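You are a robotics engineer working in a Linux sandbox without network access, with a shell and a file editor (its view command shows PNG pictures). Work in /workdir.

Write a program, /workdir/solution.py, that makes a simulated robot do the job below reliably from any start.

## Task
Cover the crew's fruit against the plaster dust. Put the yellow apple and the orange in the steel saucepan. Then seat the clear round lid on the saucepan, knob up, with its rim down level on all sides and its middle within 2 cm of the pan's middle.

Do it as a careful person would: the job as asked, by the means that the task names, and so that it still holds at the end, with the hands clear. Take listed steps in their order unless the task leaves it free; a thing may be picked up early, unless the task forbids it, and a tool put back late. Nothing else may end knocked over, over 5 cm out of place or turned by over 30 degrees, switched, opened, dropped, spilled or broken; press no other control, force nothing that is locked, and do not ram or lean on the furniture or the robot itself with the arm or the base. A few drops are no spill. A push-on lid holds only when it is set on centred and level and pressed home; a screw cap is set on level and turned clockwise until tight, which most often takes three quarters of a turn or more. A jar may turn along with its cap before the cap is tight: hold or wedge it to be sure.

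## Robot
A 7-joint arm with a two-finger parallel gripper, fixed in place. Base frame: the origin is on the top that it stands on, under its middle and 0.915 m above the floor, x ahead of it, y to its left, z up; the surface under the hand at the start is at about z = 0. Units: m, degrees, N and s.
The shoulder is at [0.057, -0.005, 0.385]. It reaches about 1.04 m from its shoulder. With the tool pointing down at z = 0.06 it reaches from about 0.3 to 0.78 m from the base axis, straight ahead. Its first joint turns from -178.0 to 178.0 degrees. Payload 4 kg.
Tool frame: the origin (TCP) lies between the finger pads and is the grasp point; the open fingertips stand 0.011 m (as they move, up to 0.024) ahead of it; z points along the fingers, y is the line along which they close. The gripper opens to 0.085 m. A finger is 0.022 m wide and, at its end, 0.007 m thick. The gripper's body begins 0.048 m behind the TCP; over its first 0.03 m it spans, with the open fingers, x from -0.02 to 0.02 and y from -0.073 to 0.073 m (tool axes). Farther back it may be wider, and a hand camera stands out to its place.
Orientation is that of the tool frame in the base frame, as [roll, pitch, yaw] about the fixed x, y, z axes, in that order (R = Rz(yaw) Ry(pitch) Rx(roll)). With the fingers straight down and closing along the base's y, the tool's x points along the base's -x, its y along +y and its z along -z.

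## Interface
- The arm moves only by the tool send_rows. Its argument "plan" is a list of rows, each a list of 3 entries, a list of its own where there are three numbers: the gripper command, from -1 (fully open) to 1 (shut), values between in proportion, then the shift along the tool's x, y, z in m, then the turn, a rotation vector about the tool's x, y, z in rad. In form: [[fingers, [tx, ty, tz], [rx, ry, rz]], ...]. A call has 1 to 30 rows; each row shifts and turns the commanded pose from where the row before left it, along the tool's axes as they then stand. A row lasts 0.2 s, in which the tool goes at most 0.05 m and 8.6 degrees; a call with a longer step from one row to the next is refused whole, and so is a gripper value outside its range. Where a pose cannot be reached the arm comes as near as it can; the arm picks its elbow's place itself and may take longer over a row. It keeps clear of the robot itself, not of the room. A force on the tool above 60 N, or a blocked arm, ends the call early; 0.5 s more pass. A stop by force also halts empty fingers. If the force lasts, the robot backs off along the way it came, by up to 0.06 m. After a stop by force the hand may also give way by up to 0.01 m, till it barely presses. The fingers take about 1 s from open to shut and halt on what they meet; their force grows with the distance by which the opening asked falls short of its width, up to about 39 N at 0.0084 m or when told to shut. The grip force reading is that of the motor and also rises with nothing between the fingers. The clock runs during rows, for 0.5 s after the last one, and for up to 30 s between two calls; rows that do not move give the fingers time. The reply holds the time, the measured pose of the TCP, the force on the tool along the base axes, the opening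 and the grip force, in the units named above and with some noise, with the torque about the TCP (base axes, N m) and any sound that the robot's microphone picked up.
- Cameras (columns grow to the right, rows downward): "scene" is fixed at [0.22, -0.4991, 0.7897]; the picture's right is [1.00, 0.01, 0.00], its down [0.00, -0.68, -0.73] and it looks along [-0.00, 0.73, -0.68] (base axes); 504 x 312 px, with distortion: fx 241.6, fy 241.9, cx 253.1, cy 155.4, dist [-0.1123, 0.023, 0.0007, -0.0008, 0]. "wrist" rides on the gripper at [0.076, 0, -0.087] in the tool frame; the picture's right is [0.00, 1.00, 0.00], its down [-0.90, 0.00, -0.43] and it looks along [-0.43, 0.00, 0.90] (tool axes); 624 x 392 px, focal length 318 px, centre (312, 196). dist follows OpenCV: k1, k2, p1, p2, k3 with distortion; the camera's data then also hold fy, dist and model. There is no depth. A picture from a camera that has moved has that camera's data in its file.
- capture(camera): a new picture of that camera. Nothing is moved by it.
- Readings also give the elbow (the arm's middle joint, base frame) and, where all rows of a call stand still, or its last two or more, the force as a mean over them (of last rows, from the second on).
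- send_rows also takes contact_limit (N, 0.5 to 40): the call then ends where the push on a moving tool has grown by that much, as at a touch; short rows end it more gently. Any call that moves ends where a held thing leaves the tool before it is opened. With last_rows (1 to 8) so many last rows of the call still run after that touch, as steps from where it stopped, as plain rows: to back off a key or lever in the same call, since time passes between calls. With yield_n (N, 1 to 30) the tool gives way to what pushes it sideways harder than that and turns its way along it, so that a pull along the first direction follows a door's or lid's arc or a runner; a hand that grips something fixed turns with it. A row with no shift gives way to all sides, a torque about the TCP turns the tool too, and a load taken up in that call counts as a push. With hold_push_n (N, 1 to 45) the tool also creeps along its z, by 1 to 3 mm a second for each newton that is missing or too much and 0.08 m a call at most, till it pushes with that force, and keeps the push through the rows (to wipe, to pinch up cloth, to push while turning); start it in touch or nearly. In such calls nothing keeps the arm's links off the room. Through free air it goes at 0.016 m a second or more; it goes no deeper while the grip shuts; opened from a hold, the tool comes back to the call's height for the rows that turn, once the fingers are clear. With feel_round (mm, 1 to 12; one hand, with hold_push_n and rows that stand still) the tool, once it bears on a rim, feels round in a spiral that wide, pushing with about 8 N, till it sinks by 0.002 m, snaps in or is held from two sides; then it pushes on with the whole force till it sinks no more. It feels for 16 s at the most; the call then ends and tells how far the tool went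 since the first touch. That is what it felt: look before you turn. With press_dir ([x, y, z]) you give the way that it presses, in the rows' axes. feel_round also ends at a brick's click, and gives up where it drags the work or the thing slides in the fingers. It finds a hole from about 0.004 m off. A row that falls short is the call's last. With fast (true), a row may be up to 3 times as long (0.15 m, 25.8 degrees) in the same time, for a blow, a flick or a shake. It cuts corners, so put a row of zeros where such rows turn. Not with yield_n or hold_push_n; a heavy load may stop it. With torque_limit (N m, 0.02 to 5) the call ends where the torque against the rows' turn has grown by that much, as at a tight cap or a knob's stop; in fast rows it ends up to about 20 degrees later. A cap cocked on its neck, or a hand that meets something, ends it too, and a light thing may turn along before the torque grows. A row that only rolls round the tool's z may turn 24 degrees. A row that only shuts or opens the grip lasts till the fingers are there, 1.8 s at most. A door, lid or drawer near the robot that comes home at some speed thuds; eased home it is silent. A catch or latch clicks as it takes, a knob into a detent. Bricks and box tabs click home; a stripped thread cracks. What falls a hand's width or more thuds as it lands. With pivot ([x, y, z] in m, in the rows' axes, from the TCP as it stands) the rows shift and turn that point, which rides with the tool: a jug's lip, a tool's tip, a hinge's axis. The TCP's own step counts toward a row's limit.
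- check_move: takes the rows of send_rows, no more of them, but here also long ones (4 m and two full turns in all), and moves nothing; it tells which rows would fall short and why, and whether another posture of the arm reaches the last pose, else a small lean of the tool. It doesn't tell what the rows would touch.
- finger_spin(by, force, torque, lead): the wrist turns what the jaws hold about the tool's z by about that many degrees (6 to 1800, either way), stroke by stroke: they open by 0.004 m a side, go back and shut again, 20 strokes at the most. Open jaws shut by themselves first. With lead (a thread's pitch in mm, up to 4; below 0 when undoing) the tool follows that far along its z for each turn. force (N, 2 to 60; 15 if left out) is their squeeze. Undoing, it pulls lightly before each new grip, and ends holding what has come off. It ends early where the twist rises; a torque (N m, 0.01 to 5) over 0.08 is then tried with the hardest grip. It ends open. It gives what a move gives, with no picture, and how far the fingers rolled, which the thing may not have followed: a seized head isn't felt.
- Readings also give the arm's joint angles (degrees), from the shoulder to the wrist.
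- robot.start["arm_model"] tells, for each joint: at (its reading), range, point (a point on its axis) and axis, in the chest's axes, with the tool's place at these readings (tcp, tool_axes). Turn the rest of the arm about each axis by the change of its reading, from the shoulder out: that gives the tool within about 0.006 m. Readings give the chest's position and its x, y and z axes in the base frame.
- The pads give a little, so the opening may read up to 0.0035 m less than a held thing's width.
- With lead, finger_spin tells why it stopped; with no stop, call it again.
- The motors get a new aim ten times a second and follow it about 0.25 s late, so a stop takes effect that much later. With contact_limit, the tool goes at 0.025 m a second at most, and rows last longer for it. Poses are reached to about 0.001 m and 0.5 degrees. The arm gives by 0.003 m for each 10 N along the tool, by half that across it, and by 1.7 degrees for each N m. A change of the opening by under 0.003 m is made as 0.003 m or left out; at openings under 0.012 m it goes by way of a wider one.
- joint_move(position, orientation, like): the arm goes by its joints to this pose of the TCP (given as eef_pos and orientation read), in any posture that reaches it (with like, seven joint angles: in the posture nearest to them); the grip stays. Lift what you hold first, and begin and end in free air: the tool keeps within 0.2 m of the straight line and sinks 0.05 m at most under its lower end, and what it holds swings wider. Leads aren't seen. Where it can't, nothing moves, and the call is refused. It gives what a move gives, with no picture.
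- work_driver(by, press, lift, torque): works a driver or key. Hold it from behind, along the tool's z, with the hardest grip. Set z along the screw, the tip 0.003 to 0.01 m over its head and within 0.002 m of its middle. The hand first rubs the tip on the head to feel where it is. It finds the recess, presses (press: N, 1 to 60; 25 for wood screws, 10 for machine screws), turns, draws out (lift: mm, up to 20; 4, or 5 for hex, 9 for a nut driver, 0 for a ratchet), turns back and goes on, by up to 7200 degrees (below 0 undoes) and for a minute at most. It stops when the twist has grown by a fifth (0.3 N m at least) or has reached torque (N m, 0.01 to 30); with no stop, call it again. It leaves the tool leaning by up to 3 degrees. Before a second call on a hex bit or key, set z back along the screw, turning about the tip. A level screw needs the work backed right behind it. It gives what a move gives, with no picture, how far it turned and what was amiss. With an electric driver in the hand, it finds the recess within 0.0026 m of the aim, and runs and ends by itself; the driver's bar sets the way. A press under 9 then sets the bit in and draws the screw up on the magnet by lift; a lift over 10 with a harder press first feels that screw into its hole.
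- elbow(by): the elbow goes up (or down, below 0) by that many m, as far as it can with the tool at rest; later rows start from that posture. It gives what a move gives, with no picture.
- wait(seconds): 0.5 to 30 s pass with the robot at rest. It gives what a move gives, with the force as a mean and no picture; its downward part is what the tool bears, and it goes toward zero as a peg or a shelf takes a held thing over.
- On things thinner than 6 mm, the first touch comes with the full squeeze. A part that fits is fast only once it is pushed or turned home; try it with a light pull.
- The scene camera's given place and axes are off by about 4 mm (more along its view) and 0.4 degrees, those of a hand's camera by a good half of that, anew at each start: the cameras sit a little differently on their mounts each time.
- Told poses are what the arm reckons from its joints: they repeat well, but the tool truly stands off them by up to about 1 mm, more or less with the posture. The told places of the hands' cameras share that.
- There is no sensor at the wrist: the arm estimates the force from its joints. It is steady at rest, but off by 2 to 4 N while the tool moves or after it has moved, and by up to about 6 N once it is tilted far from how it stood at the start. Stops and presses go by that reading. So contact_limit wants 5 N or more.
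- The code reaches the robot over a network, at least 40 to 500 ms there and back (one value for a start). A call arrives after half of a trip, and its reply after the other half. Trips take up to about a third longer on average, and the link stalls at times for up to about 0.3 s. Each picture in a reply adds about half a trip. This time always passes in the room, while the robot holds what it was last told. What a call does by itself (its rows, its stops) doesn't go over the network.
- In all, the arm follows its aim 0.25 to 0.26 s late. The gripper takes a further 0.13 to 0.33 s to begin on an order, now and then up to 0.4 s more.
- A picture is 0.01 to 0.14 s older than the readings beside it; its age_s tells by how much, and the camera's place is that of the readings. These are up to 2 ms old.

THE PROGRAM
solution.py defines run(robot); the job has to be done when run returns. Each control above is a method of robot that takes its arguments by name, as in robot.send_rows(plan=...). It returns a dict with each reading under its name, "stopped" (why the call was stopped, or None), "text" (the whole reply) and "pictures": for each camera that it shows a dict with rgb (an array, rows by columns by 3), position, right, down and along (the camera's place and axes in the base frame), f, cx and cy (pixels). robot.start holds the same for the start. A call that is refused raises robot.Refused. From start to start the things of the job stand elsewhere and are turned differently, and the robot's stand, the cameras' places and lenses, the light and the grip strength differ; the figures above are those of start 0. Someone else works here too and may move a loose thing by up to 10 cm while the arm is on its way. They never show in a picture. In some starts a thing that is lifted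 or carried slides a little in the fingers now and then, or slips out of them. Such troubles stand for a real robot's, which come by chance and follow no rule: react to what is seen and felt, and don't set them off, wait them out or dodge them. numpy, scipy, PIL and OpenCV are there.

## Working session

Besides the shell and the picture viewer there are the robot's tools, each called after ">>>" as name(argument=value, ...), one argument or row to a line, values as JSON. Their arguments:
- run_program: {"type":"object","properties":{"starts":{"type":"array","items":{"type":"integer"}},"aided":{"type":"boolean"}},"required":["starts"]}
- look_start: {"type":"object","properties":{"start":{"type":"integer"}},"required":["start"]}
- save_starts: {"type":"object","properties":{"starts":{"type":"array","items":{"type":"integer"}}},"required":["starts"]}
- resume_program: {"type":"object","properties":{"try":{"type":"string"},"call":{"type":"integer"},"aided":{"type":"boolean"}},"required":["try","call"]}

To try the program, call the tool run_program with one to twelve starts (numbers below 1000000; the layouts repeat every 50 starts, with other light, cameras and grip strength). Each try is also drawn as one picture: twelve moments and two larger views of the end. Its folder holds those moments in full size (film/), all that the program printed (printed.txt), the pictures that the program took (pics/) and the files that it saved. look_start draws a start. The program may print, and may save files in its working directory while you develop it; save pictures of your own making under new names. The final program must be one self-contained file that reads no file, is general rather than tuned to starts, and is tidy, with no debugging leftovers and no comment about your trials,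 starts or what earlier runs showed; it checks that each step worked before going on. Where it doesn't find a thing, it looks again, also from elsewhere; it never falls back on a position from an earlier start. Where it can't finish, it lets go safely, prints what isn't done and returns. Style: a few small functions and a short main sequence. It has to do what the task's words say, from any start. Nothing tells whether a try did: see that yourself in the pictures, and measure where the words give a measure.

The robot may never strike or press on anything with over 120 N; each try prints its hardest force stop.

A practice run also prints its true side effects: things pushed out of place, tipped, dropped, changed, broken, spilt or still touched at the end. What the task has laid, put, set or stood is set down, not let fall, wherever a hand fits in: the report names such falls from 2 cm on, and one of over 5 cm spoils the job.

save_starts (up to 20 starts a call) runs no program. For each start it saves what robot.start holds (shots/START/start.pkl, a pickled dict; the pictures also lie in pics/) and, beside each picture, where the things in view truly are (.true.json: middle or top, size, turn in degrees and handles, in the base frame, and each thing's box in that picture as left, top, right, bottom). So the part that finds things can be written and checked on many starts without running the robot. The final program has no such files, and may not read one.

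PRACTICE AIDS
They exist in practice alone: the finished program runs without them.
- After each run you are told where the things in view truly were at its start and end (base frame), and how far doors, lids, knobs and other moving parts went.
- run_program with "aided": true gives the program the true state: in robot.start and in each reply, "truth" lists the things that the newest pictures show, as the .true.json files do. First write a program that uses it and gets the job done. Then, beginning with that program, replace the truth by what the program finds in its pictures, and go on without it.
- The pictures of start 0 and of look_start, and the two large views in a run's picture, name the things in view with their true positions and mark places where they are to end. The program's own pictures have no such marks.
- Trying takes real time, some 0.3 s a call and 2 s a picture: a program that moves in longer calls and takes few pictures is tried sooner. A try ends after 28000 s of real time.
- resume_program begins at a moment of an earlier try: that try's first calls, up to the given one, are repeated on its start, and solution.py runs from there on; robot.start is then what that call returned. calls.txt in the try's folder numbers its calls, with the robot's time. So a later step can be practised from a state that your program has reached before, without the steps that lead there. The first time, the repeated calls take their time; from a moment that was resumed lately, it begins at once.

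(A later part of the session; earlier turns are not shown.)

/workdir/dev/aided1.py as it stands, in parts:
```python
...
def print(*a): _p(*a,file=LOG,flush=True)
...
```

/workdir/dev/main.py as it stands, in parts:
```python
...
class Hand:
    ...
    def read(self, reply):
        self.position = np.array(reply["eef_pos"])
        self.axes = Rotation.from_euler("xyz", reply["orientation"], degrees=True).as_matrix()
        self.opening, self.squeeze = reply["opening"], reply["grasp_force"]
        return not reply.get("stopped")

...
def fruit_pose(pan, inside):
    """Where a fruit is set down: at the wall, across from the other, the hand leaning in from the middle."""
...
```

```bash
cd /workdir; cat dev/main.py
```

```text
"""Put the apple and the orange in the saucepan, then seat the glass lid on it.

Everything is found with the wrist camera, by fitting the things' known outlines to its pictures.
Lengths are in metres, angles in degrees, positions in the base frame.
"""
from collections import namedtuple
from contextlib import contextmanager

import cv2
import numpy as np
from scipy.spatial.transform import Rotation

UP = np.array([0.0, 0.0, 1.0])

# The robot.
SHOULDER = np.array([0.06, 0.0, 0.385])
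WRIST_BACK, WRIST_NEAREST, WRIST_FARTHEST = 0.31, 0.25, 0.712
FULL_OPENING = 0.0851
CAMERA_PLACE = np.array([0.0753, 0.0, -0.086])
CAMERA_ALONG = np.array([-0.4305, 0.0, 0.9026])
TRAVEL_HEIGHT = 0.30
APPROACH_GAP = 0.12
TOUCH_FORCE = 6

# The things. A ring is a circular edge: (radius, height above the thing's foot).
FRUIT_RADIUS, FRUIT_HEIGHT = 0.0365, 0.035
PAN_RINGS = [(0.0875, 0.094), (0.0833, 0.087), (0.0815, 0.0065)]
PAN_RADIUS, PAN_FLOOR, PAN_RIM = 0.085, 0.005, 0.094
HANDLE_LENGTH, HANDLE_RADIUS, HANDLE_HEIGHT = 0.255, 0.011, 0.088
LID_RINGS = [(0.078, 0.0115), (0.081, 0.0145), (0.089, 0.0105)]
KNOB_RING, KNOB_TOP = (0.0203, 0.0545), (0.013, 0.056)
LID_RADIUS, KNOB_RADIUS, KNOB_HEIGHT = 0.09, 0.0205, 0.053
SEATED_KNOB_HEIGHT = 0.139

# How they are handled.
FRUIT_TILT, FRUIT_OFFSET, FRUIT_CARRY_HEIGHT = 30, 0.039, 0.16
FRUIT_GRIP_WIDTHS, FRUIT_GRIP_FORCE = (0.066, 0.0625, 0.059), 9
KNOB_OPENING, KNOB_AHEAD, LID_CARRY_HEIGHT = 0.064, 0.005, 0.175

Pan = namedtuple("Pan", "centre along")
Lid = namedtuple("Lid", "knob normal")


class Unfinished(Exception):
    """The job can't be carried on."""


class Setback(Exception):
    """A step did not work, but can be tried again."""


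def require(condition, problem):
    if not condition:
        raise Setback(problem)


# ------------------------------------------------------------------ geometry

def length(v):
    return np.linalg.norm(v, axis=-1)


def unit(v):
    return v / length(v)[..., None]


def flat(v):
    return v * [1, 1, 0]


def heading(yaw):
    yaw = np.radians(yaw)
    return np.stack([np.cos(yaw), np.sin(yaw), 0 * yaw], -1)


def bearing(v):
    return np.degrees(np.arctan2(v[1], v[0]))


def lean(yaw, tilt):
    """Tool axes with the camera on the side `yaw`; a positive tilt points the fingers that way."""
    side, tilt = heading(yaw), np.radians(tilt)
    x, z = side * np.cos(tilt) + UP * np.sin(tilt), side * np.sin(tilt) - UP * np.cos(tilt)
    return np.column_stack([x, np.cross(z, x), z])


def swing(start, end):
    """The turn that takes one direction to another that is not far from it."""
    return Rotation.from_rotvec(np.cross(start, end)).as_matrix()


def tilt_of(lid):
    return np.degrees(np.arcsin(length(flat(lid.normal))))


def outwards(most, step):
    """Angles to both sides, the smallest first."""
    return sorted(range(-most, most + 1, step), key=abs)


def circles(rings, count):
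    around = heading(np.arange(count) * 360 / count)
    return np.array([radius * around + height * UP for radius, height in rings])


def on_handle(pan, points):
    """The points on the middle line of the pan's handle that are nearest to the given ones."""
    reach = np.clip((points - pan.centre) @ pan.along, PAN_RADIUS, HANDLE_LENGTH)
    return pan.centre + reach[..., None] * pan.along + HANDLE_HEIGHT * UP


def in_pan(pan, point):
    return length(flat(point - pan.centre)) < PAN_RADIUS


# ------------------------------------------------------------------ fitting outlines to pictures

def scatter(middle, spans, count):
    """The middle and random points in a box round it; spans are half widths, or half edges."""
    spans = np.diag(spans) if np.ndim(spans) == 1 else spans
    steps = np.random.default_rng(0).uniform(-1, 1, (count, len(spans)))
    return np.vstack([middle, middle + steps @ spans])


def best_fit(score, guesses, rounds=30, size=40):
    """Differential evolution from the best guesses; gives the best parameters and their score."""
    rng = np.random.default_rng(0)
    values = np.concatenate([score(guesses[i:i + 500]) for i in range(0, len(guesses), 500)])
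    kept = np.argsort(-values)[:size]
    guesses, values = guesses[kept], values[kept]
    for _ in range(rounds):
        leaders = np.argsort(-values)[rng.integers(0, size // 5, size)]
        a, b = rng.integers(0, size, (2, size))
        bred = guesses + rng.uniform(0.4, 0.9, (size, 1)) * (guesses[leaders] - guesses + guesses[a] - guesses[b])
        bred_values = score(bred)
        better = bred_values > values
        guesses[better], values[better] = bred[better], bred_values[better]
    return guesses[values.argmax()], values.max()


def peaks(points, values, count, apart):
    """The best few of the points that lie well apart."""
    found = []
    while len(found) < count and len(points):
        found.append(points[values.argmax()])
        far = length(points - found[-1]) > apart
        points, values = points[far], values[far]
    return found


def best_of(fits, least):
    """The thing of the best (thing, score) pair, if that scores well enough."""
    thing, score = max(fits, key=lambda fit: fit[1], default=(None, 0))
    return thing if score >= least else None


class View:
    """A picture with the camera's pose; it scores how well outlines in space match the picture."""

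    def __init__(self, picture, position, axes):
        self.position, self.axes = position, axes
        self.focal, self.middle = picture["f"], np.array([picture["cx"], picture["cy"]]) - 0.5
        rgb = cv2.GaussianBlur(picture["rgb"].astype(np.float32) / 255, (0, 0), 0.7)
        grey = cv2.GaussianBlur(np.sqrt(picture["rgb"].astype(np.float32).mean(2) / 255), (0, 0), 0.7)
        gy, gx = np.gradient(grey)
        grain = np.dstack([gy * gy - gx * gx, -2 * gx * gy]) / (gx * gx + gy * gy + 4e-4)[..., None]
        hue, saturation, value = cv2.split(cv2.cvtColor(rgb, cv2.COLOR_RGB2HSV))
        self.slope = np.dstack([gx, gy])
        self.grain = cv2.GaussianBlur(grain, (0, 0), 2.0)
        self.bright = np.sqrt(cv2.GaussianBlur(value, (0, 0), 0.7) / float(np.percentile(value, 75)))
        self.dark = 1 - self.bright
        self.fruity = np.clip((saturation - 0.25) / 0.4, 0, 1) * ((hue > 18) & (hue < 70) & (value > 0.1))

    def project(self, points):
        local = (points - self.position).astype(np.float32) @ self.axes.T.astype(np.float32)
        return np.float32(self.middle) + np.float32(self.focal) * local[..., :2] / np.maximum(local[..., 2:], 1e-3)

    def ground(self, height):
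        """Where the rays of a grid of pixels meet the level plane at this height."""
        rows, columns = np.mgrid[:self.dark.shape[0]:4, :self.dark.shape[1]:4].reshape(2, -1)
        rays = np.c_[(np.c_[columns, rows] - self.middle) / self.focal, np.ones(len(rows))] @ self.axes
        rays = rays[unit(rays)[:, 2] < -0.4]
        return self.position + rays * (height - self.position[2]) / rays[:, 2:]

    @staticmethod
    def sample(image, pixels):
        values = cv2.remap(image, pixels.reshape(len(pixels), -1, 2), None, cv2.INTER_LINEAR)
        return values.reshape(pixels.shape[:-1] + image.shape[2:])

    def trace(self, image, curves):
        """The image's two channels along the curves, and the curves' direction in the picture."""
        pixels = self.project(curves)
        values, way = self.sample(image, pixels), np.gradient(pixels, axis=-2)
        size = np.hypot(way[..., 0], way[..., 1]) + 1e-6
        return values[..., 0], values[..., 1], way[..., 0] / size, way[..., 1] / size

    def edge(self, curves, piece=8):
        """For each piece of the curves, from -1 to 1: how cleanly the brightness steps across it."""
        gx, gy, u, v = self.trace(self.slope, curves)
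        shape = (len(curves), -1, piece)
        return (gx * v - gy * u).reshape(shape).mean(-1) / (np.hypot(gx, gy).reshape(shape).mean(-1) + 0.025)

    def sharp_match(self, curves):
        """How well the curves lie on edges."""
        return (self.edge(curves) ** 2).mean(1)

    def rough_match(self, curves):
        """How well the curves run with the edges near them."""
        a, b, u, v = self.trace(self.grain, curves)
        return (a * (u * u - v * v) + b * 2 * u * v).reshape(len(curves), -1).mean(1)

    def streakiness(self, curves):
        """How much more the brightness varies across the curves than along them."""
        gx, gy, u, v = self.trace(self.slope, curves)
        across, along = np.abs(gx * v - gy * u).mean((1, 2)), np.abs(gx * u + gy * v).mean((1, 2))
        return (across - along) / (across + along + 0.01)

    def ball_contrast(self, image, centres, radius, bands, count=16):
        """For each direction round each ball: the image just inside its outline less just outside."""
        sight = centres - self.position
        across = unit(np.cross(sight, self.axes[1]))
        cos, sin, _ = heading(np.arange(count) * 360 / count).T[..., None]
        spokes = radius * (cos * across[:, None] + sin * np.cross(unit(sight), across)[:, None])
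        spokes /= np.sqrt(np.maximum(1 - (radius / length(sight)) ** 2, 0.1))[:, None, None]

        def ring(scale):
            return self.sample(image, self.project(centres[:, None] + scale * spokes))
        return sum(band * (ring(1 - band) - ring(1 + band)) for band in bands) / sum(bands)


# ------------------------------------------------------------------ finding things in a view

def camera_shift(picture):
    """How far the camera sits off its told place on the hand, from the open fingers' edges."""
    ends = [((0.0088, 0.0485, 0.011), (0.0088, 0.0435, 0.011)),
            ((0.007, 0.0425, 0.011), (-0.007, 0.0425, 0.011)),
            ((-0.011, 0.0425, 0.006), (-0.011, 0.0425, -0.008)),
            ((-0.011, 0.0425, -0.008), (-0.011, 0.0425, -0.022))]
    finger = np.array([np.linspace(a, b, 14) for a, b in ends])
    edges = np.vstack([finger[:, ::-1], finger * [1, -1, 1]])
    right = np.array([0.0, 1.0, 0.0])
    view = View(picture, CAMERA_PLACE, np.array([right, np.cross(CAMERA_ALONG, right), CAMERA_ALONG]))
    shift, score = best_fit(lambda shifts: view.edge(edges - shifts[:, None, None], 14).mean(1),
                            scatter(np.zeros(3), [0.007, 0.007, 0.008], 12000))
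    return shift if score > 0.55 else np.zeros(3)


def see_fruit(view, height=FRUIT_HEIGHT):
    """The middles of the round, yellow or orange things of a fruit's size."""
    def roundness(centres):
        return np.clip(view.ball_contrast(view.fruity, centres, FRUIT_RADIUS, [0.15]) / 0.3, -1, 1).mean(1)

    def fit(centres):
        return view.ball_contrast(view.fruity, centres, FRUIT_RADIUS, [0.03, 0.08, 0.13, 0.18], 32).mean(1)

    spots = view.ground(height)
    starts = peaks(spots, roundness(spots), 4, 0.055)
    fits = [best_fit(fit, scatter(start, [0.008, 0.008, 0], 100), 12) for start in starts]
    centres, scores = (np.array(column) for column in zip(*fits))
    return peaks(centres[scores > 0.42], scores[scores > 0.42], 2, 0.06)


def fit_pan(view, near):
    """The pan's middle near a point, and how well its rim matches there."""
    rings = circles(PAN_RINGS, 192)
    centre, _ = best_fit(lambda centres: view.sharp_match(rings + centres[:, None, None]),
                         scatter(flat(near), [0.012, 0.012, 0], 400), 20)
    return centre, view.sharp_match((rings[:2] + centre)[None])[0]


def see_pan_centre(view, near=None):
    """The pan's middle; when it is known to be near some point, it may be half hidden."""
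    spots = view.ground(PAN_RIM - 0.002)
    rim = circles([(PAN_RADIUS + 0.0015, 0)], 48)
    starts = peaks(spots, view.rough_match(rim + spots[:, None, None]), 4, 0.02) + ([] if near is None else [near])
    return best_of([fit_pan(view, start) for start in starts], 0.25 if near is None else 0.14)


def see_pan(view):
    """The pan with the way its handle points."""
    centre = see_pan_centre(view)
    if centre is None:
        return None
    ways = heading(np.arange(0, 360, 0.5))[:, None, None]
    out, across = np.linspace(0.11, 0.24, 48)[:, None], np.linspace(-HANDLE_RADIUS, HANDLE_RADIUS, 12)[:, None, None]
    match = view.streakiness(centre + HANDLE_HEIGHT * UP + out * ways + across * np.cross(UP, ways))
    return Pan(centre, ways[match.argmax(), 0, 0]) if match.max() > 0.25 else None


def lid_match(view, poses, rings):
    """Scores lid poses, given as (the knob's x, y, z, the normal's slope along x and along y)."""
    normal = unit(np.c_[poses[:, 3:], np.ones(len(poses))])
    first = unit(np.cross([0.0, 1.0, 0.0], normal))
    axes = np.stack([first, np.cross(normal, first), normal], 1)

    def placed(points):
        return poses[:, None, None, :3] + (points - KNOB_HEIGHT * UP) @ axes[:, None]
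    black = view.sample(view.dark, view.project(placed(circles([KNOB_TOP], 16)))).mean((1, 2))
    possible = (normal[:, 2] > 0.7) & (poses[:, 2] > KNOB_HEIGHT - 0.008)
    return view.sharp_match(placed(circles(rings, 160))) * np.clip(black / 0.12, 0, 1) * possible


def fit_lid(view, guesses, rings, polish=True):
    def score(poses):
        return lid_match(view, poses, rings)
    pose, value = best_fit(score, guesses)
    if polish:
        pose, value = best_fit(score, scatter(pose, [0.003, 0.003, 0.003, 0.03, 0.03], 800), 45)
    return Lid(pose[:3], unit(np.r_[pose[3:], 1])), value


def follow_lid(view, lid):
    """The lid's pose, if it is still near the given one."""
    pose = np.r_[lid.knob, lid.normal[:2] / lid.normal[2]]
    guesses = np.vstack([scatter(pose, [0.002, 0.002, 0.025, 0, 0], 500),
                         scatter(pose, [0.01, 0.01, 0.016, 0, 0], 1500),
                         scatter(pose, [0.01, 0.01, 0.016, 0.12, 0.12], 1500)])
    return best_of([fit_lid(view, guesses, LID_RINGS)], 0.14)


def see_lid(view):
    """The lid anywhere in a view from above: lying on the counter, or else raised and askew."""
    spots = np.vstack([view.ground(KNOB_HEIGHT), view.ground(SEATED_KNOB_HEIGHT)])
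    blackness = np.clip(view.ball_contrast(view.bright, spots, KNOB_RADIUS, [0.15]) / -0.2, -1, 1).mean(1)
    rings, lying, askew = LID_RINGS + [KNOB_RING], [], []
    for ray in peaks(unit(spots - view.position), blackness, 3, 0.07):
        climb = ray / ray[2]
        low, high = (np.r_[view.position + (z - view.position[2]) * climb, 0, 0] for z in (KNOB_HEIGHT, 0.105))
        lying.append(scatter(low, [0.015, 0.015, 0, 0, 0], 500))
        askew.append(scatter(high, np.vstack([np.diag([0.005, 0.005, 0, 0.5, 0.5]), np.r_[0.055 * climb, 0, 0]]), 4000))
    return (best_of([fit_lid(view, guesses, rings, polish=False) for guesses in lying], 0.25)
            or best_of([fit_lid(view, guesses, rings) for guesses in askew], 0.22))


# ------------------------------------------------------------------ the arm

class Hand:
    """The arm and gripper, with the newest readings."""

    def __init__(self, robot):
        self.robot, self.fingers = robot, -1.0
        self.camera = CAMERA_PLACE + camera_shift(robot.start["pictures"]["wrist"])
< truncated lines 344-398 >
...TRAVEL_HEIGHT * UP
        require(self.travel(start, axes) or self.go(start - 0.06 * UP, axes), "the hand did not get above its aim")

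    def withdraw(self):
        """Opens a little and backs away along the fingers."""
        self.open_to(max(KNOB_OPENING, self.opening + 0.009))
        self.go(self.position - 0.11 * self.axes[:, 2], step=0.02)
        self.open_to(FULL_OPENING)

    def note_rest(self):
        """Notes that what is held can be set down below here."""
        self.rest = self.position, self.axes

    def let_go(self):
        """Sets down whatever is still held, at the place noted for it, and gets the fingers clear."""
        held = self.holds()
        if held:
            position, axes = self.rest
            if length(position - self.position) > 0.01:
                self.rise(position[2])
                self.go(position, axes)
            self.go(flat(position) + (FRUIT_HEIGHT - 0.01) * UP, axes, gently=True)
        if held or self.position[2] < PAN_RIM + 0.02:
            self.withdraw()
        else:
            self.open_to(FULL_OPENING)


@contextmanager
def attempt(hand):
    """Runs steps that may meet with a setback; the hand then lets go, ready for another try."""
    try:
        yield
    except Setback as setback:
        print(f"Setback: {setback}.")
        hand.let_go()


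def reachable(position, axes):
    return WRIST_NEAREST < length(position - WRIST_BACK * axes[:, 2] - SHOULDER) < WRIST_FARTHEST


def hand_outline(opening):
    """Points that the fingers, the gripper's body and the camera pass while closing in, in the tool's frame."""
    half = opening / 2
    slabs = [(z, 0.011, half, half + 0.007 + 0.35 * max(0, -z - 0.005)) for z in np.arange(0.012, -0.048, -0.006)]
    slabs += [(z, 0.02, 0, half + 0.03) for z in (-0.048, -0.078)] + [(-0.1, 0.04, 0, 0.06), (-0.14, 0.04, 0, 0.045)]
    gripper = [(x, side * y, z) for z, deep, inner, outer in slabs
               for x in (-deep, 0, deep) for y in np.linspace(inner, outer, 4) for side in (-1, 1)]
    camera = [CAMERA_PLACE + (x, y, 0.012) for x in (-0.035, -0.015, 0.005, 0.025) for y in (-0.025, 0, 0.025)]
    return np.vstack([np.vstack([gripper, camera]) - (0, 0, gap) for gap in np.arange(0, APPROACH_GAP, 0.012)])


def clearance(points, pan, fruit):
    """The least distance of the points from the counter, the pan, its handle and the given fruit."""
    wall = np.hypot(length(flat(points - pan.centre)) - PAN_RADIUS, np.maximum(points[:, 2] - PAN_RIM, 0)) - 0.002
    handle = length(points - on_handle(pan, points)) - HANDLE_RADIUS
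    return np.min([points[:, 2], wall, handle] + [length(points - centre) - FRUIT_RADIUS for centre in fruit])


def choose(poses, opening, pan, fruit=()):
    """The first pose within reach that leaves the hand room, or else the one with the most room."""
    outline = hand_outline(opening)
    pose = best_of([((position, axes), min(clearance(position + outline @ axes.T, pan, fruit), 0.003))
                    for position, axes in poses
                    if reachable(position, axes) and reachable(position - APPROACH_GAP * axes[:, 2], axes)], -0.003)
    require(pose, "there is no room for the hand within its reach")
    return pose


def search(hand, see, what, way, first=(), far=False):
    """Looks from the first poses, then over the counter to both sides of `way`, till `see` finds it."""
    stations = [(0.44, 0.40, 25), (0.6, 0.36, 42)][::-1 if far else 1]
    sweep = [(flat(SHOULDER) + reach * heading(way + aside) + height * UP, lean(way + aside, tilt))
             for aside in outwards(66, 22) for reach, height, tilt in stations]
    for pose in list(first) + sweep:
        found = hand.travel(*pose) and see(hand.look())
        if found:
            return found
    raise Unfinished(f"{what} is nowhere to be seen")


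# ------------------------------------------------------------------ the pan

def survey_pan(hand, near):
    """The pan and the fruit in it, seen from straight above."""
    def see(view):
        pan = see_pan(view)
        return pan and (pan, view)

    for _ in range(4):
        way = bearing(near - SHOULDER)
        yaws = sorted((way + 90, way - 90), key=lambda yaw: hand.axes[:, 0] @ heading(yaw) < -0.5)
        above = [(flat(near) - 0.03 * heading(yaw) + TRAVEL_HEIGHT * UP, lean(yaw, 25)) for yaw in yaws]
        pan, view = search(hand, see, "the saucepan", way, above)
        if length(flat(view.position - pan.centre)) < 0.03:
            return pan, [centre for centre in see_fruit(view, FRUIT_HEIGHT + PAN_FLOOR) if in_pan(pan, centre)]
        near = pan.centre
    raise Unfinished("the saucepan can't be seen from above")


def follow_pan(view, pan):
    """The pan as seen past or through the held thing; it has to be near where it was."""
    centre = see_pan_centre(view, pan.centre)
    require(centre is not None and length(centre - pan.centre) < 0.025, "the saucepan is not where it was")
    return pan._replace(centre=centre)


# ------------------------------------------------------------------ the fruit

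def loose_fruit(hand, pan):
    """The fruit outside the pan, the nearest first."""
    def see(view):
        return sorted((centre for centre in see_fruit(view) if not in_pan(pan, centre)), key=length)
    return search(hand, see, "a fruit", bearing(pan.centre - SHOULDER), far=True)


def follow_fruit(hand, centre, slack):
    """The fruit's middle in a new picture, where it has to be near the given one."""
    seen = [near for near in see_fruit(hand.look(), centre[2]) if length(near - centre) < slack]
    require(seen, "the fruit is not where it was")
    return seen[0]


def take_fruit(hand, pan, centre, others):
    """Closes in on a fruit, looking again on the way, grips it lightly and lifts it."""
    way = bearing(centre - (pan.centre if in_pan(pan, centre) else SHOULDER))
    poses = [(centre, lean(way + aside, tilt)) for aside in outwards(120, 15)
             for tilt in [*range(FRUIT_TILT, 66, 2), 20, 10]]
    _, axes = choose(poses, FULL_OPENING, pan, others)
    hand.travel_above(centre, axes)
    centre = follow_fruit(hand, centre, 0.025)
    for gap, slack in ((APPROACH_GAP, 0.02), (0.06, 0.008), (0, 0.008)):
        require(hand.go(centre - gap * axes[:, 2], axes, gently=gap == 0), "the hand did not get to the fruit")
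        centre = follow_fruit(hand, centre, slack)
    for width in FRUIT_GRIP_WIDTHS:
        hand.open_to(width)
        if hand.squeeze >= FRUIT_GRIP_FORCE:
            break
    hand.note_rest()
    require(hand.squeeze >= FRUIT_GRIP_FORCE, "the fingers missed the fruit")
    hand.rise(FRUIT_CARRY_HEIGHT)
    hand.note_rest()
    require(hand.holds(), "the fruit slipped out")


def fruit_pose(pan, inside):
    """Where a fruit is set down: at the wall, across from the other, the hand leaning in from the middle."""
    way = bearing(pan.centre - inside[0]) if inside else bearing(pan.centre - SHOULDER) + 90
    floor = pan.centre + (PAN_FLOOR + FRUIT_HEIGHT) * UP
    poses = [(floor + FRUIT_OFFSET * heading(way + aside), lean(way + aside, tilt))
             for aside in outwards(20, 10) for tilt in (FRUIT_TILT, 25, 20)]
    return choose(poses, 2 * FRUIT_RADIUS + 0.006, pan, inside)


def place_fruit(hand, pan, inside):
    """Carries the held fruit over the pan and sets it down on its floor."""
    spot, axes = fruit_pose(pan, inside)
    hand.go(pan.centre - 0.025 * unit(flat(axes[:, 0])) + FRUIT_CARRY_HEIGHT * UP, axes)
    view = hand.look()
    require(hand.holds(), "the fruit slipped out")
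    spot = spot + follow_pan(view, pan).centre - pan.centre
    require(hand.go(flat(spot) + (FRUIT_CARRY_HEIGHT - 0.01) * UP, axes), "the hand did not get over the saucepan")
    hand.go(spot - 0.008 * UP, axes, gently=True)
    require(hand.position[2] < spot[2] + 0.02, "the fruit did not come down on the saucepan's floor")
    hand.withdraw()


def fill_pan(hand, pan):
    """Brings both fruit into the pan, and gives the pan as last seen."""
    for _ in range(10):
        pan, inside = survey_pan(hand, pan.centre)
        if len(inside) >= 2:
            return pan
        with attempt(hand):
            in_the_way = inside and length(flat(inside[0] - pan.centre)) < 2 * FRUIT_RADIUS - FRUIT_OFFSET - 0.003
            fruit, inside = (inside, []) if in_the_way else (loose_fruit(hand, pan), inside)
            take_fruit(hand, pan, fruit[0], fruit[1:])
            place_fruit(hand, pan, inside)
    raise Unfinished("the fruit could not be brought into the saucepan")


# ------------------------------------------------------------------ the lid

def find_lid(hand, pan):
    """The lid, seen in the same place in two views; it is looked for first round the handle's end and the pan."""
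    def beside(point, gap):
        way, reach = bearing(point - SHOULDER), min(length(flat(point - SHOULDER)), 0.63)
        middle = flat(SHOULDER) + reach * heading(way) + TRAVEL_HEIGHT * UP
        yaws = sorted((way + 90, way - 90), key=lambda yaw: (point - on_handle(pan, point)) @ heading(yaw) < -0.005)
        return [(middle + gap * heading(yaw), lean(yaw, 5)) for yaw in yaws]

    def see(view):
        lid = see_lid(view)
        for pose in beside(lid.knob, 0.07) if lid else []:
            again = hand.travel(*pose) and see_lid(hand.look())
            if again and length(again.knob - lid.knob) < 0.02:
                return again
        return None

    first = beside(pan.centre + HANDLE_LENGTH * pan.along, 0.02)[:1] + beside(pan.centre, 0.07)[:1]
    return search(hand, see, "the lid", bearing(pan.centre - SHOULDER), first)


def take_lid(hand, pan, lid):
    """Closes in on the knob, leaning away from the pan's handle, and grips it; gives the lid as last seen."""
    way = bearing(lid.knob - SHOULDER)
    yaws = [way + side * aside for aside in (90, 105, 75, 120, 135) for side in (1, -1)]
    leans = [swing(UP, lid.normal) @ lean(yaw, -tilt) for tilt in (28, 34, 40, 46) for yaw in yaws]
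    _, axes = choose([(lid.knob - KNOB_AHEAD * axes[:, 2], axes) for axes in leans], KNOB_OPENING, pan)
    hand.travel_above(lid.knob, axes)
    hand.open_to(KNOB_OPENING)
    for gap, slack in ((APPROACH_GAP, 0.02), (0.06, 0.008), (KNOB_AHEAD, 0.006)):
        arrived = hand.go(lid.knob - gap * axes[:, 2], axes, gently=gap == KNOB_AHEAD)
        require(arrived, "the hand did not get to the lid")
        seen = follow_lid(hand.look(), lid)
        require(seen and length(seen.knob - lid.knob) < slack, "the lid is not where it was")
        lid = seen
    hand.open_to(0)
    require(hand.holds(), "the fingers missed the knob")
    return lid


def move_lid(hand, lid, knob, level=True, **how):
    """Moves the held lid's knob to a point and looks how it sits in the fingers; gives the lid and the view."""
    arm, normal = hand.axes.T @ (lid.knob - hand.position), hand.axes.T @ lid.normal
    axes = swing(lid.normal, UP) @ hand.axes if level and tilt_of(lid) > 1 else hand.axes
    spun = [Rotation.from_euler("z", angle, degrees=True).as_matrix() @ axes for angle in outwards(60, 5)]
    axes = next((option for option in spun if reachable(knob - option @ arm, option)), axes)
    hand.go(knob - axes @ arm, axes, **how)
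    view = hand.look()
    require(hand.holds(), "the lid slipped out")
    expected = Lid(hand.position + hand.axes @ arm, hand.axes @ normal)
    return follow_lid(view, expected) or expected, view


def way_up(pan, lid, side):
    """The knob's way up to carrying height.

    From the counter the lid stays low till it is past the end of the pan's handle, and rises there.
    It then comes to the pan along the handle, which keeps the glass away from the counter's edge.
    """
    if lid.knob[2] > KNOB_HEIGHT + 0.02 or (lid.knob - pan.centre) @ pan.along < PAN_RADIUS:
        return [flat(lid.knob) + max(LID_CARRY_HEIGHT, lid.knob[2] + 0.02) * UP]
    aside = unit(flat(side) - (side @ pan.along) * pan.along)
    beyond = pan.centre + (HANDLE_LENGTH + LID_RADIUS + 0.02) * pan.along
    return [lid.knob + 0.003 * aside + 0.006 * UP,
            beyond + 0.035 * aside + (lid.knob[2] + 0.012) * UP,
            beyond + LID_CARRY_HEIGHT * UP]


def lift_lid(hand, pan, lid):
    """Lifts the gripped lid clear, watching that the knob stays well between the fingers."""
    way = way_up(pan, lid, hand.axes[:, 0])
    for knob in way:
        lid, _ = move_lid(hand, lid, knob, level=knob is way[-1], step=0.02)
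        hand.note_rest()
        require((lid.knob - hand.position) @ hand.axes[:, 2] < KNOB_AHEAD + 0.008, "the knob slid in the fingers")
        require(length(lid.knob - knob) < 0.02, "the lid is held back")
    return lid


def centre_lid(hand, pan, lid):
    """Brings the held lid just over the rim, centred on the pan as seen through the glass; gives both."""
    lid, view = move_lid(hand, lid, pan.centre + LID_CARRY_HEIGHT * UP, step=0.03)
    pan = follow_pan(view, pan)
    for _ in range(4):
        lid, _ = move_lid(hand, lid, pan.centre + (SEATED_KNOB_HEIGHT + 0.018) * UP)
        if length(flat(lid.knob - pan.centre)) < 0.0025 and tilt_of(lid) < 2.5:
            return pan, lid
    raise Setback("the lid does not stay centred and level")


def seat_lid(hand, pan, lid):
    """Lowers the centred lid till it bears on the rim, lets go, and checks how it lies."""
    seat = pan.centre + SEATED_KNOB_HEIGHT * UP
    lid, _ = move_lid(hand, lid, seat - 0.007 * UP, gently=True)
    require(-0.005 < lid.knob[2] - seat[2] < 0.012, "the lid did not come down on the rim")
    lid, _ = move_lid(hand, lid, seat - 0.0015 * UP)
    hand.withdraw()
    lid = follow_lid(hand.look(), lid)
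    require(lid and length(flat(lid.knob - seat)) < 0.01, "the lid is not in the middle of the saucepan")
    require(abs(lid.knob[2] - seat[2]) < 0.0027 and tilt_of(lid) < 2.5, "the lid's rim is not down on all sides")


def cover_pan(hand, pan):
    """Brings the lid onto the pan, till it is seen to be seated."""
    for tries in range(12):
        lid = find_lid(hand, pan)
        if tries and lid.knob[2] < PAN_RIM + 0.02:
            pan, _ = survey_pan(hand, pan.centre)
        with attempt(hand):
            lid = take_lid(hand, pan, lid)
            lid = lift_lid(hand, pan, lid)
            pan, lid = centre_lid(hand, pan, lid)
            seat_lid(hand, pan, lid)
            return
    raise Unfinished("the lid could not be seated")


def run(robot):
    hand = Hand(robot)
    undone = "the fruit are not both in the saucepan, and the lid is not on it"
    try:
        pan = search(hand, see_pan, "the saucepan", way=0)
        pan = fill_pan(hand, pan)
        undone = "the lid is not seated on the saucepan"
        cover_pan(hand, pan)
        print("Done: the apple and the orange are in the saucepan, and the lid is seated on it.")
    except (Unfinished, robot.Refused) as reason:
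        hand.let_go()
        print(f"Not done: {undone} ({reason}).")
    hand.rise(TRAVEL_HEIGHT)
```

```bash
cd /workdir; cat dev/t_ch.py; cat dev/mk.sh; cat dev/tail.py; cat dev/x_move.py; ls runs | tail -30
```

```text
import numpy as np, main, main_v4, time
from main import *
pan=Pan(np.array([.4,0,0]),np.array([1.,0,0]))
def fm(p): return '%4.0f/%2.0f'%(bearing(p[1][:,0]),-np.degrees(np.arcsin(p[1][2,0])))
def lidpose(m,k):
    way = bearing(k - SHOULDER)
    yaws = [way + side * aside for aside in (90, 105, 75, 120, 135) for side in (1, -1)]
    leans = [lean(yaw, -tilt) for tilt in (28, 34, 40, 46) for yaw in yaws]
    try: p=m.choose([(k - KNOB_AHEAD * a[:, 2], a) for a in leans], KNOB_OPENING, pan)
    except Exception as e: return '  none    '
    return fm(p)+'%3.0f'%(1e3*min(.099,clearance(p[0]+hand_outline(KNOB_OPENING)@p[1].T,pan,[])))
xs=(.575,.6,.64,.68,.71,.74,.78)
for m in (main_v4,main):
    print(m.__name__,xs); t=time.time()
    for y in (.07,.03,.02,.01,.004,0,-.004,-.01,-.02,-.05): print('%6.3f'%y,*[lidpose(m,np.array([x,y,.053])) for x in xs],sep=' |')
    for ins in ([],[np.array([.4,.039,.04])],[np.array([.44,0,.04])],[np.array([.36,0,.04])]):
        p=m.fruit_pose(pan,ins); print(fm(p),round(1e3*clearance(p[0]+hand_outline(.079)@p[1].T,pan,ins),1),end=' ; ')
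    print(time.time()-t)
cd /workdir; if [ "$1" = final ]; then cp dev/main.py solution.py; else cat dev/main.py dev/tail.py $1 > solution.py; fi; python3 -m py_compile solution.py && rm -rf __pycache__


# ---- DEV ONLY
import pickle as _pk, sys as _sys, time as _time, traceback as _tb
np.set_printoptions(precision=4, suppress=True, linewidth=250)
_LOG = open('log.txt', 'w'); _N = [0]; _T = {}
def _log(*a): print(*a, file=_LOG, flush=True)
def _who(): return '>'.join(f.name for f in _tb.extract_stack()[:-2] if f.name[0] not in '_<' and f.name not in ('run','fill_pan','cover_pan','call'))[-44:]
class _Proxy:
    def __init__(s, r): s.r = r; s.start = r.start; s.Refused = r.Refused; s.last = r.start; s.n = 0
    def __getattr__(s, name):
        def call(**kw):
            try: r = getattr(s.r, name)(**kw)
            except s.Refused as e: _log('REFUSED', name, e); raise
            s.n += 1
            for t in r.get('truth') or []:
                if t['name'] in ('apple', 'orange', 'saucepan', 'saucepan lid'): _T[t['name'] + ('' if 'centre' in t else '_top')] = t
            if name == 'capture':
                _N[0] += 1
                _pk.dump(dict(c=r['pictures']['wrist'], r={k: v for k, v in s.last.items() if k != 'pictures'}, truth=r.get('truth') or [], cam=_H[0].camera), open('cap%02d.pkl' % _N[0], 'wb'))
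                _log('  cap', _N[0], *['%s%s%s' % (t['name'][-3:], str(t.get('centre', t.get('top'))).replace(' ', ''), t.get('tilt') or '') for t in r.get('truth') or [] if t['name'] in ('apple', 'orange', 'saucepan lid') or (t['name'] == 'saucepan' and 'top' in t)])
            else:
                s.last = r; snd = [l for l in r['text'].split('\n') if 'sound' in l or 'hear' in l or 'short' in l]
                if name != 'wait' or snd or abs(r['grasp_force']) > 4:
                    _log(s.n, _who().split('>',0)[0], name[:4], r['eef_pos'], 'F', r['ft_force'], 'o', r['opening'], r['grasp_force'], np.round(r['joint angles']).astype(int), 't', r['t'], (r['stopped'] or '')[:70], *snd)
            return r
        return call
def _fmt(x):
    if isinstance(x, Lid): return 'Lid c=%s tilt %.1f' % (x.knob - 0.024 * x.normal, np.degrees(np.arccos(min(1, x.normal[2]))))
    if isinstance(x, Pan): return 'Pan %s %.1f' % (x.centre, bearing(x.along))
    if isinstance(x, (list, tuple)): return '(' + ', '.join(_fmt(y) for y in x) + ')'
    if isinstance(x, np.ndarray) and x.ndim == 2: return 'yaw %.0f tilt %.0f' % (bearing(x[:, 0]), np.degrees(np.arcsin(x[2, 0])))
    if isinstance(x, (float, np.floating)): return '%.3f' % x
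    return str(x)
def _wrap(name):
    f = globals()[name]
    def _g(*a, **k):
        r = f(*a, **k); _log('    =', name, _fmt(r)); return r
    globals()[name] = _g
for _n in 'camera_shift see_fruit see_pan choose'.split(): _wrap(_n)
_bo = best_of
def best_of(fits, least):
    r = _bo(fits, least)
    if least > 0: _log('    =', _sys._getframe(1).f_code.co_name, _fmt(r), sorted([round(float(f[1]), 2) for f in fits])[::-1])
    return r
_H = []; _hi = Hand.__init__
def _init(s, robot): _H.append(s); _hi(s, robot)
Hand.__init__ = _init
_run = run
def run(robot):
    p = _Proxy(robot); t = _time.process_time(); _run(p); _log('END', p.last['t'], 'caps', _N[0], 'calls', p.n, 'cpu %.0f' % (_time.process_time() - t))
_print = print
def require(condition, problem):
    if not condition: _log('SETBACK', problem); raise Setback(problem)
import os as _os, re as _re
_MV = {0: (0.20, -0.045), 1: (0.18, -0.015), 2: (0.25, -0.05), 3: (0.175, 0.06), 4: (0.18, 0.003), 5: (0.335, 0.055), 6: (0.215, -0.003), 7: (0.24, 0.11)}
_cover = cover_pan; _ch = choose
def cover_pan(hand, pan):
    global choose
    k = int(_re.findall(r'start(\d+)', _os.getcwd())[-1]) % 10
    a, b = _MV[k]; side = np.cross(UP, pan.along)
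    def at(a, b, z=0.004): return pan.centre + a * pan.along + b * side + (KNOB_HEIGHT + z) * UP
    def shift(points, minus):
        global choose
        for _ in range(4):
            with attempt(hand):
                choose = lambda poses, *r: _ch([p for p in poses if (p[1][:, 0] @ side < 0) == minus and p[1][2, 0] < -0.6], *r)
                lid = take_lid(hand, pan, find_lid(hand, pan)); hand.note_rest()
                for p in [lid.knob + 0.003 * UP] + points:
                    lid, _ = move_lid(hand, lid, p, level=False, step=0.02); hand.note_rest()
                hand.let_go(); return
    if b < -0.01:
        shift([at(0.31, 0.02), at(0.31, -0.04)], False); shift([at(a, min(b, -0.03)), at(a, b)], True)
    else:
        shift([at(a, max(b, 0.03)), at(a, b)], False)
    choose = _ch; _log('INJECT done', a, b)
    return _cover(hand, pan)
019_start16
019_start33
019_start34
020_start30
020_start31
020_start32
020_start33
020_start34
020_start35
020_start36
020_start37
021_start14
021_start30
021_start31
021_start32
021_start38
021_start39
022_start16
022_start34
023_start20
023_start23
023_start25
023_start26
023_start27
024_start50
024_start51
024_start52
024_start53
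024_start54
024_start57
```

```bash
cd /workdir; sed -n 338,402p dev/main.py
```

```text
    """The arm and gripper, with the newest readings."""

    def __init__(self, robot):
        self.robot, self.fingers = robot, -1.0
        self.camera = CAMERA_PLACE + camera_shift(robot.start["pictures"]["wrist"])
        self.read(robot.start)
        self.note_rest()

    def read(self, reply):
        self.position = np.array(reply["eef_pos"])
        self.axes = Rotation.from_euler("xyz", reply["orientation"], degrees=True).as_matrix()
        self.opening, self.squeeze = reply["opening"], reply["grasp_force"]
        return not reply.get("stopped")

    def go(self, position, axes=None, step=0.04, gently=False):
        """Moves in a straight line, if gently only as far as a touch; tells whether it got there."""
        turn = Rotation.from_matrix(self.axes.T @ (self.axes if axes is None else axes)).as_rotvec()
        shift = self.axes.T @ (position - self.position)
        count = int(max(length(shift) / (0.005 if gently else step), np.degrees(length(turn)) / 7.5)) + 1
        shift, turn = shift / count, turn / count
        rows = [[self.fingers, Rotation.from_rotvec(-i * turn).apply(shift).tolist(), turn.tolist()]
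                for i in range(count)]
        limit = {"contact_limit": TOUCH_FORCE} if gently else {}
        for first in range(0, count, 30):
            if not self.read(self.robot.send_rows(plan=rows[first:first + 30], **limit)):
                return False
        return length(position - self.position) < 0.008

    def rise(self, height):
        if self.position[2] < height - 0.005:
            self.go(flat(self.position) + height * UP, step=0.03)

    def open_to(self, width):
        self.fingers = 1 - 2 * min(width, FULL_OPENING) / FULL_OPENING
        self.robot.send_rows(plan=[[self.fingers, [0, 0, 0], [0, 0, 0]]])
        self.read(self.robot.wait(seconds=0.5))

    def holds(self):
        return self.squeeze > 4 and self.opening > 0.025

    def look(self):
        self.read(self.robot.wait(seconds=0.5))
        picture = self.robot.capture(camera="wrist")["pictures"]["wrist"]
        axes = np.array([picture["right"], picture["down"], picture["along"]])
        return View(picture, self.position + self.axes @ self.camera, axes)

    def travel(self, position, axes):
        """Takes the empty hand to a high pose, elbow up; tells whether it got there."""
        self.rise(TRAVEL_HEIGHT)
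        way = bearing(position - SHOULDER)
        posture = [way, 20, 0, 90, 0, 40, (bearing(axes[:, 0]) - way + 180) % 360 - 180]
        angles = Rotation.from_matrix(axes).as_euler("xyz", degrees=True).tolist()
        try:
            return self.read(self.robot.joint_move(position=position.tolist(), orientation=angles, like=posture))
        except self.robot.Refused:
            return False

    def travel_above(self, position, axes):
        """Takes the empty hand above the place from which it will close in on a pose."""
        start = flat(position - APPROACH_GAP * axes[:, 2]) + TRAVEL_HEIGHT * UP
        require(self.travel(start, axes) or self.go(start - 0.06 * UP, axes), "the hand did not get above its aim")

    def withdraw(self):
        """Opens a little and backs away along the fingers."""
        self.open_to(max(KNOB_OPENING, self.opening + 0.009))
```

```bash
cd /workdir/dev; python3 - <<'E'
import re
s=open('t_ch.py').read()
s=s.replace("""        p=m.fruit_pose(pan,ins); print(""","""        try: p=m.fruit_pose(pan,ins)
        except Exception as e: print('none',end=' ; '); continue
        print(""")
open('t_ch.py','w').write(s)
E
python3 t_ch.py
```

```text
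main_v4 (0.575, 0.6, 0.64, 0.68, 0.71, 0.74, 0.78)
 0.070 |  98/28 42 |  97/28 42 |  97/28 42 |  96/28 42 |  96/28 42 | 111/28 42 | 111/28 42
 0.030 |  93/28 19 |  93/28 19 |  93/28 19 |  93/28 19 |  93/28 22 | 108/28 26 | 107/28 42
 0.020 |  92/28 11 |  92/28 11 |  92/28 11 |  92/28 11 |  92/28 14 | 107/28 22 | 107/28 42
 0.010 |  91/34  5 |  91/34  5 |  76/28  8 |  76/28 10 |  91/28  6 |  91/28 24 | 106/28 42
 0.004 |  90/40  3 |  90/40  3 |  75/28  5 |  75/28  5 |  90/34  4 |  90/28 22 | 105/28 42
 0.000 |  90/46  3 |  90/46  3 |  75/34  4 |  90/46  3 |  90/40  4 |  90/28 21 | 105/28 42
-0.004 | -90/40  3 | -90/40  3 | -75/28  5 | -75/28  5 | -90/34  4 |  90/28 21 | 105/28 42
-0.010 | -91/34  5 | -91/34  5 | -76/28  8 | -76/28 10 | -91/28  6 |  89/28 20 | 104/28 42
-0.020 | -92/28 11 | -92/28 11 | -92/28 11 | -92/28 11 | -92/28 14 | 103/28  6 | 103/28 42
-0.050 | -96/28 35 | -95/28 35 | -95/28 36 | -95/28 36 | -94/28 38 | 101/28 14 | 101/28 42
  90/-30 6.4 ;  -90/-30 6.4 ;  180/-30 6.4 ; none ; 0.41634178161621094
main (0.575, 0.6, 0.64, 0.68, 0.71, 0.74, 0.78)
 0.070 |  98/28 42 |  97/28 42 |  97/28 42 |  96/28 42 |  96/28 42 | 111/28 42 | 111/28 42
 0.030 |  93/28 19 |  93/28 19 |  93/28 19 |  93/28 19 |  93/28 22 | 108/28 26 | 107/28 42
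 0.020 |  92/28 11 |  92/28 11 |  92/28 11 |  92/28 11 |  92/28 14 | 107/28 22 | 107/28 42
 0.010 |  91/34  5 |  91/34  5 |  76/28  8 |  76/28 10 |  91/28  6 |  91/28 24 | 106/28 42
 0.004 |  90/40  3 |  90/40  3 |  75/28  5 |  75/28  5 |  90/34  4 |  90/28 22 | 105/28 42
 0.000 |  90/46  3 |  90/46  3 |  75/34  4 |  90/46  3 |  90/40  4 |  90/28 21 | 105/28 42
-0.004 | -90/40  3 | -90/40  3 | -75/28  5 | -75/28  5 | -90/34  4 |  90/28 21 | 105/28 42
-0.010 | -91/34  5 | -91/34  5 | -76/28  8 | -76/28 10 | -91/28  6 |  89/28 20 | 104/28 42
-0.020 | -92/28 11 | -92/28 11 | -92/28 11 | -92/28 11 | -92/28 14 | 103/28  6 | 103/28 42
-0.050 | -96/28 35 | -95/28 35 | -95/28 36 | -95/28 36 | -94/28 38 | 101/28 14 | 101/28 42
  90/-30 6.4 ;  -90/-30 6.4 ;  180/-30 6.4 ; none ; 1.1469860076904297
```

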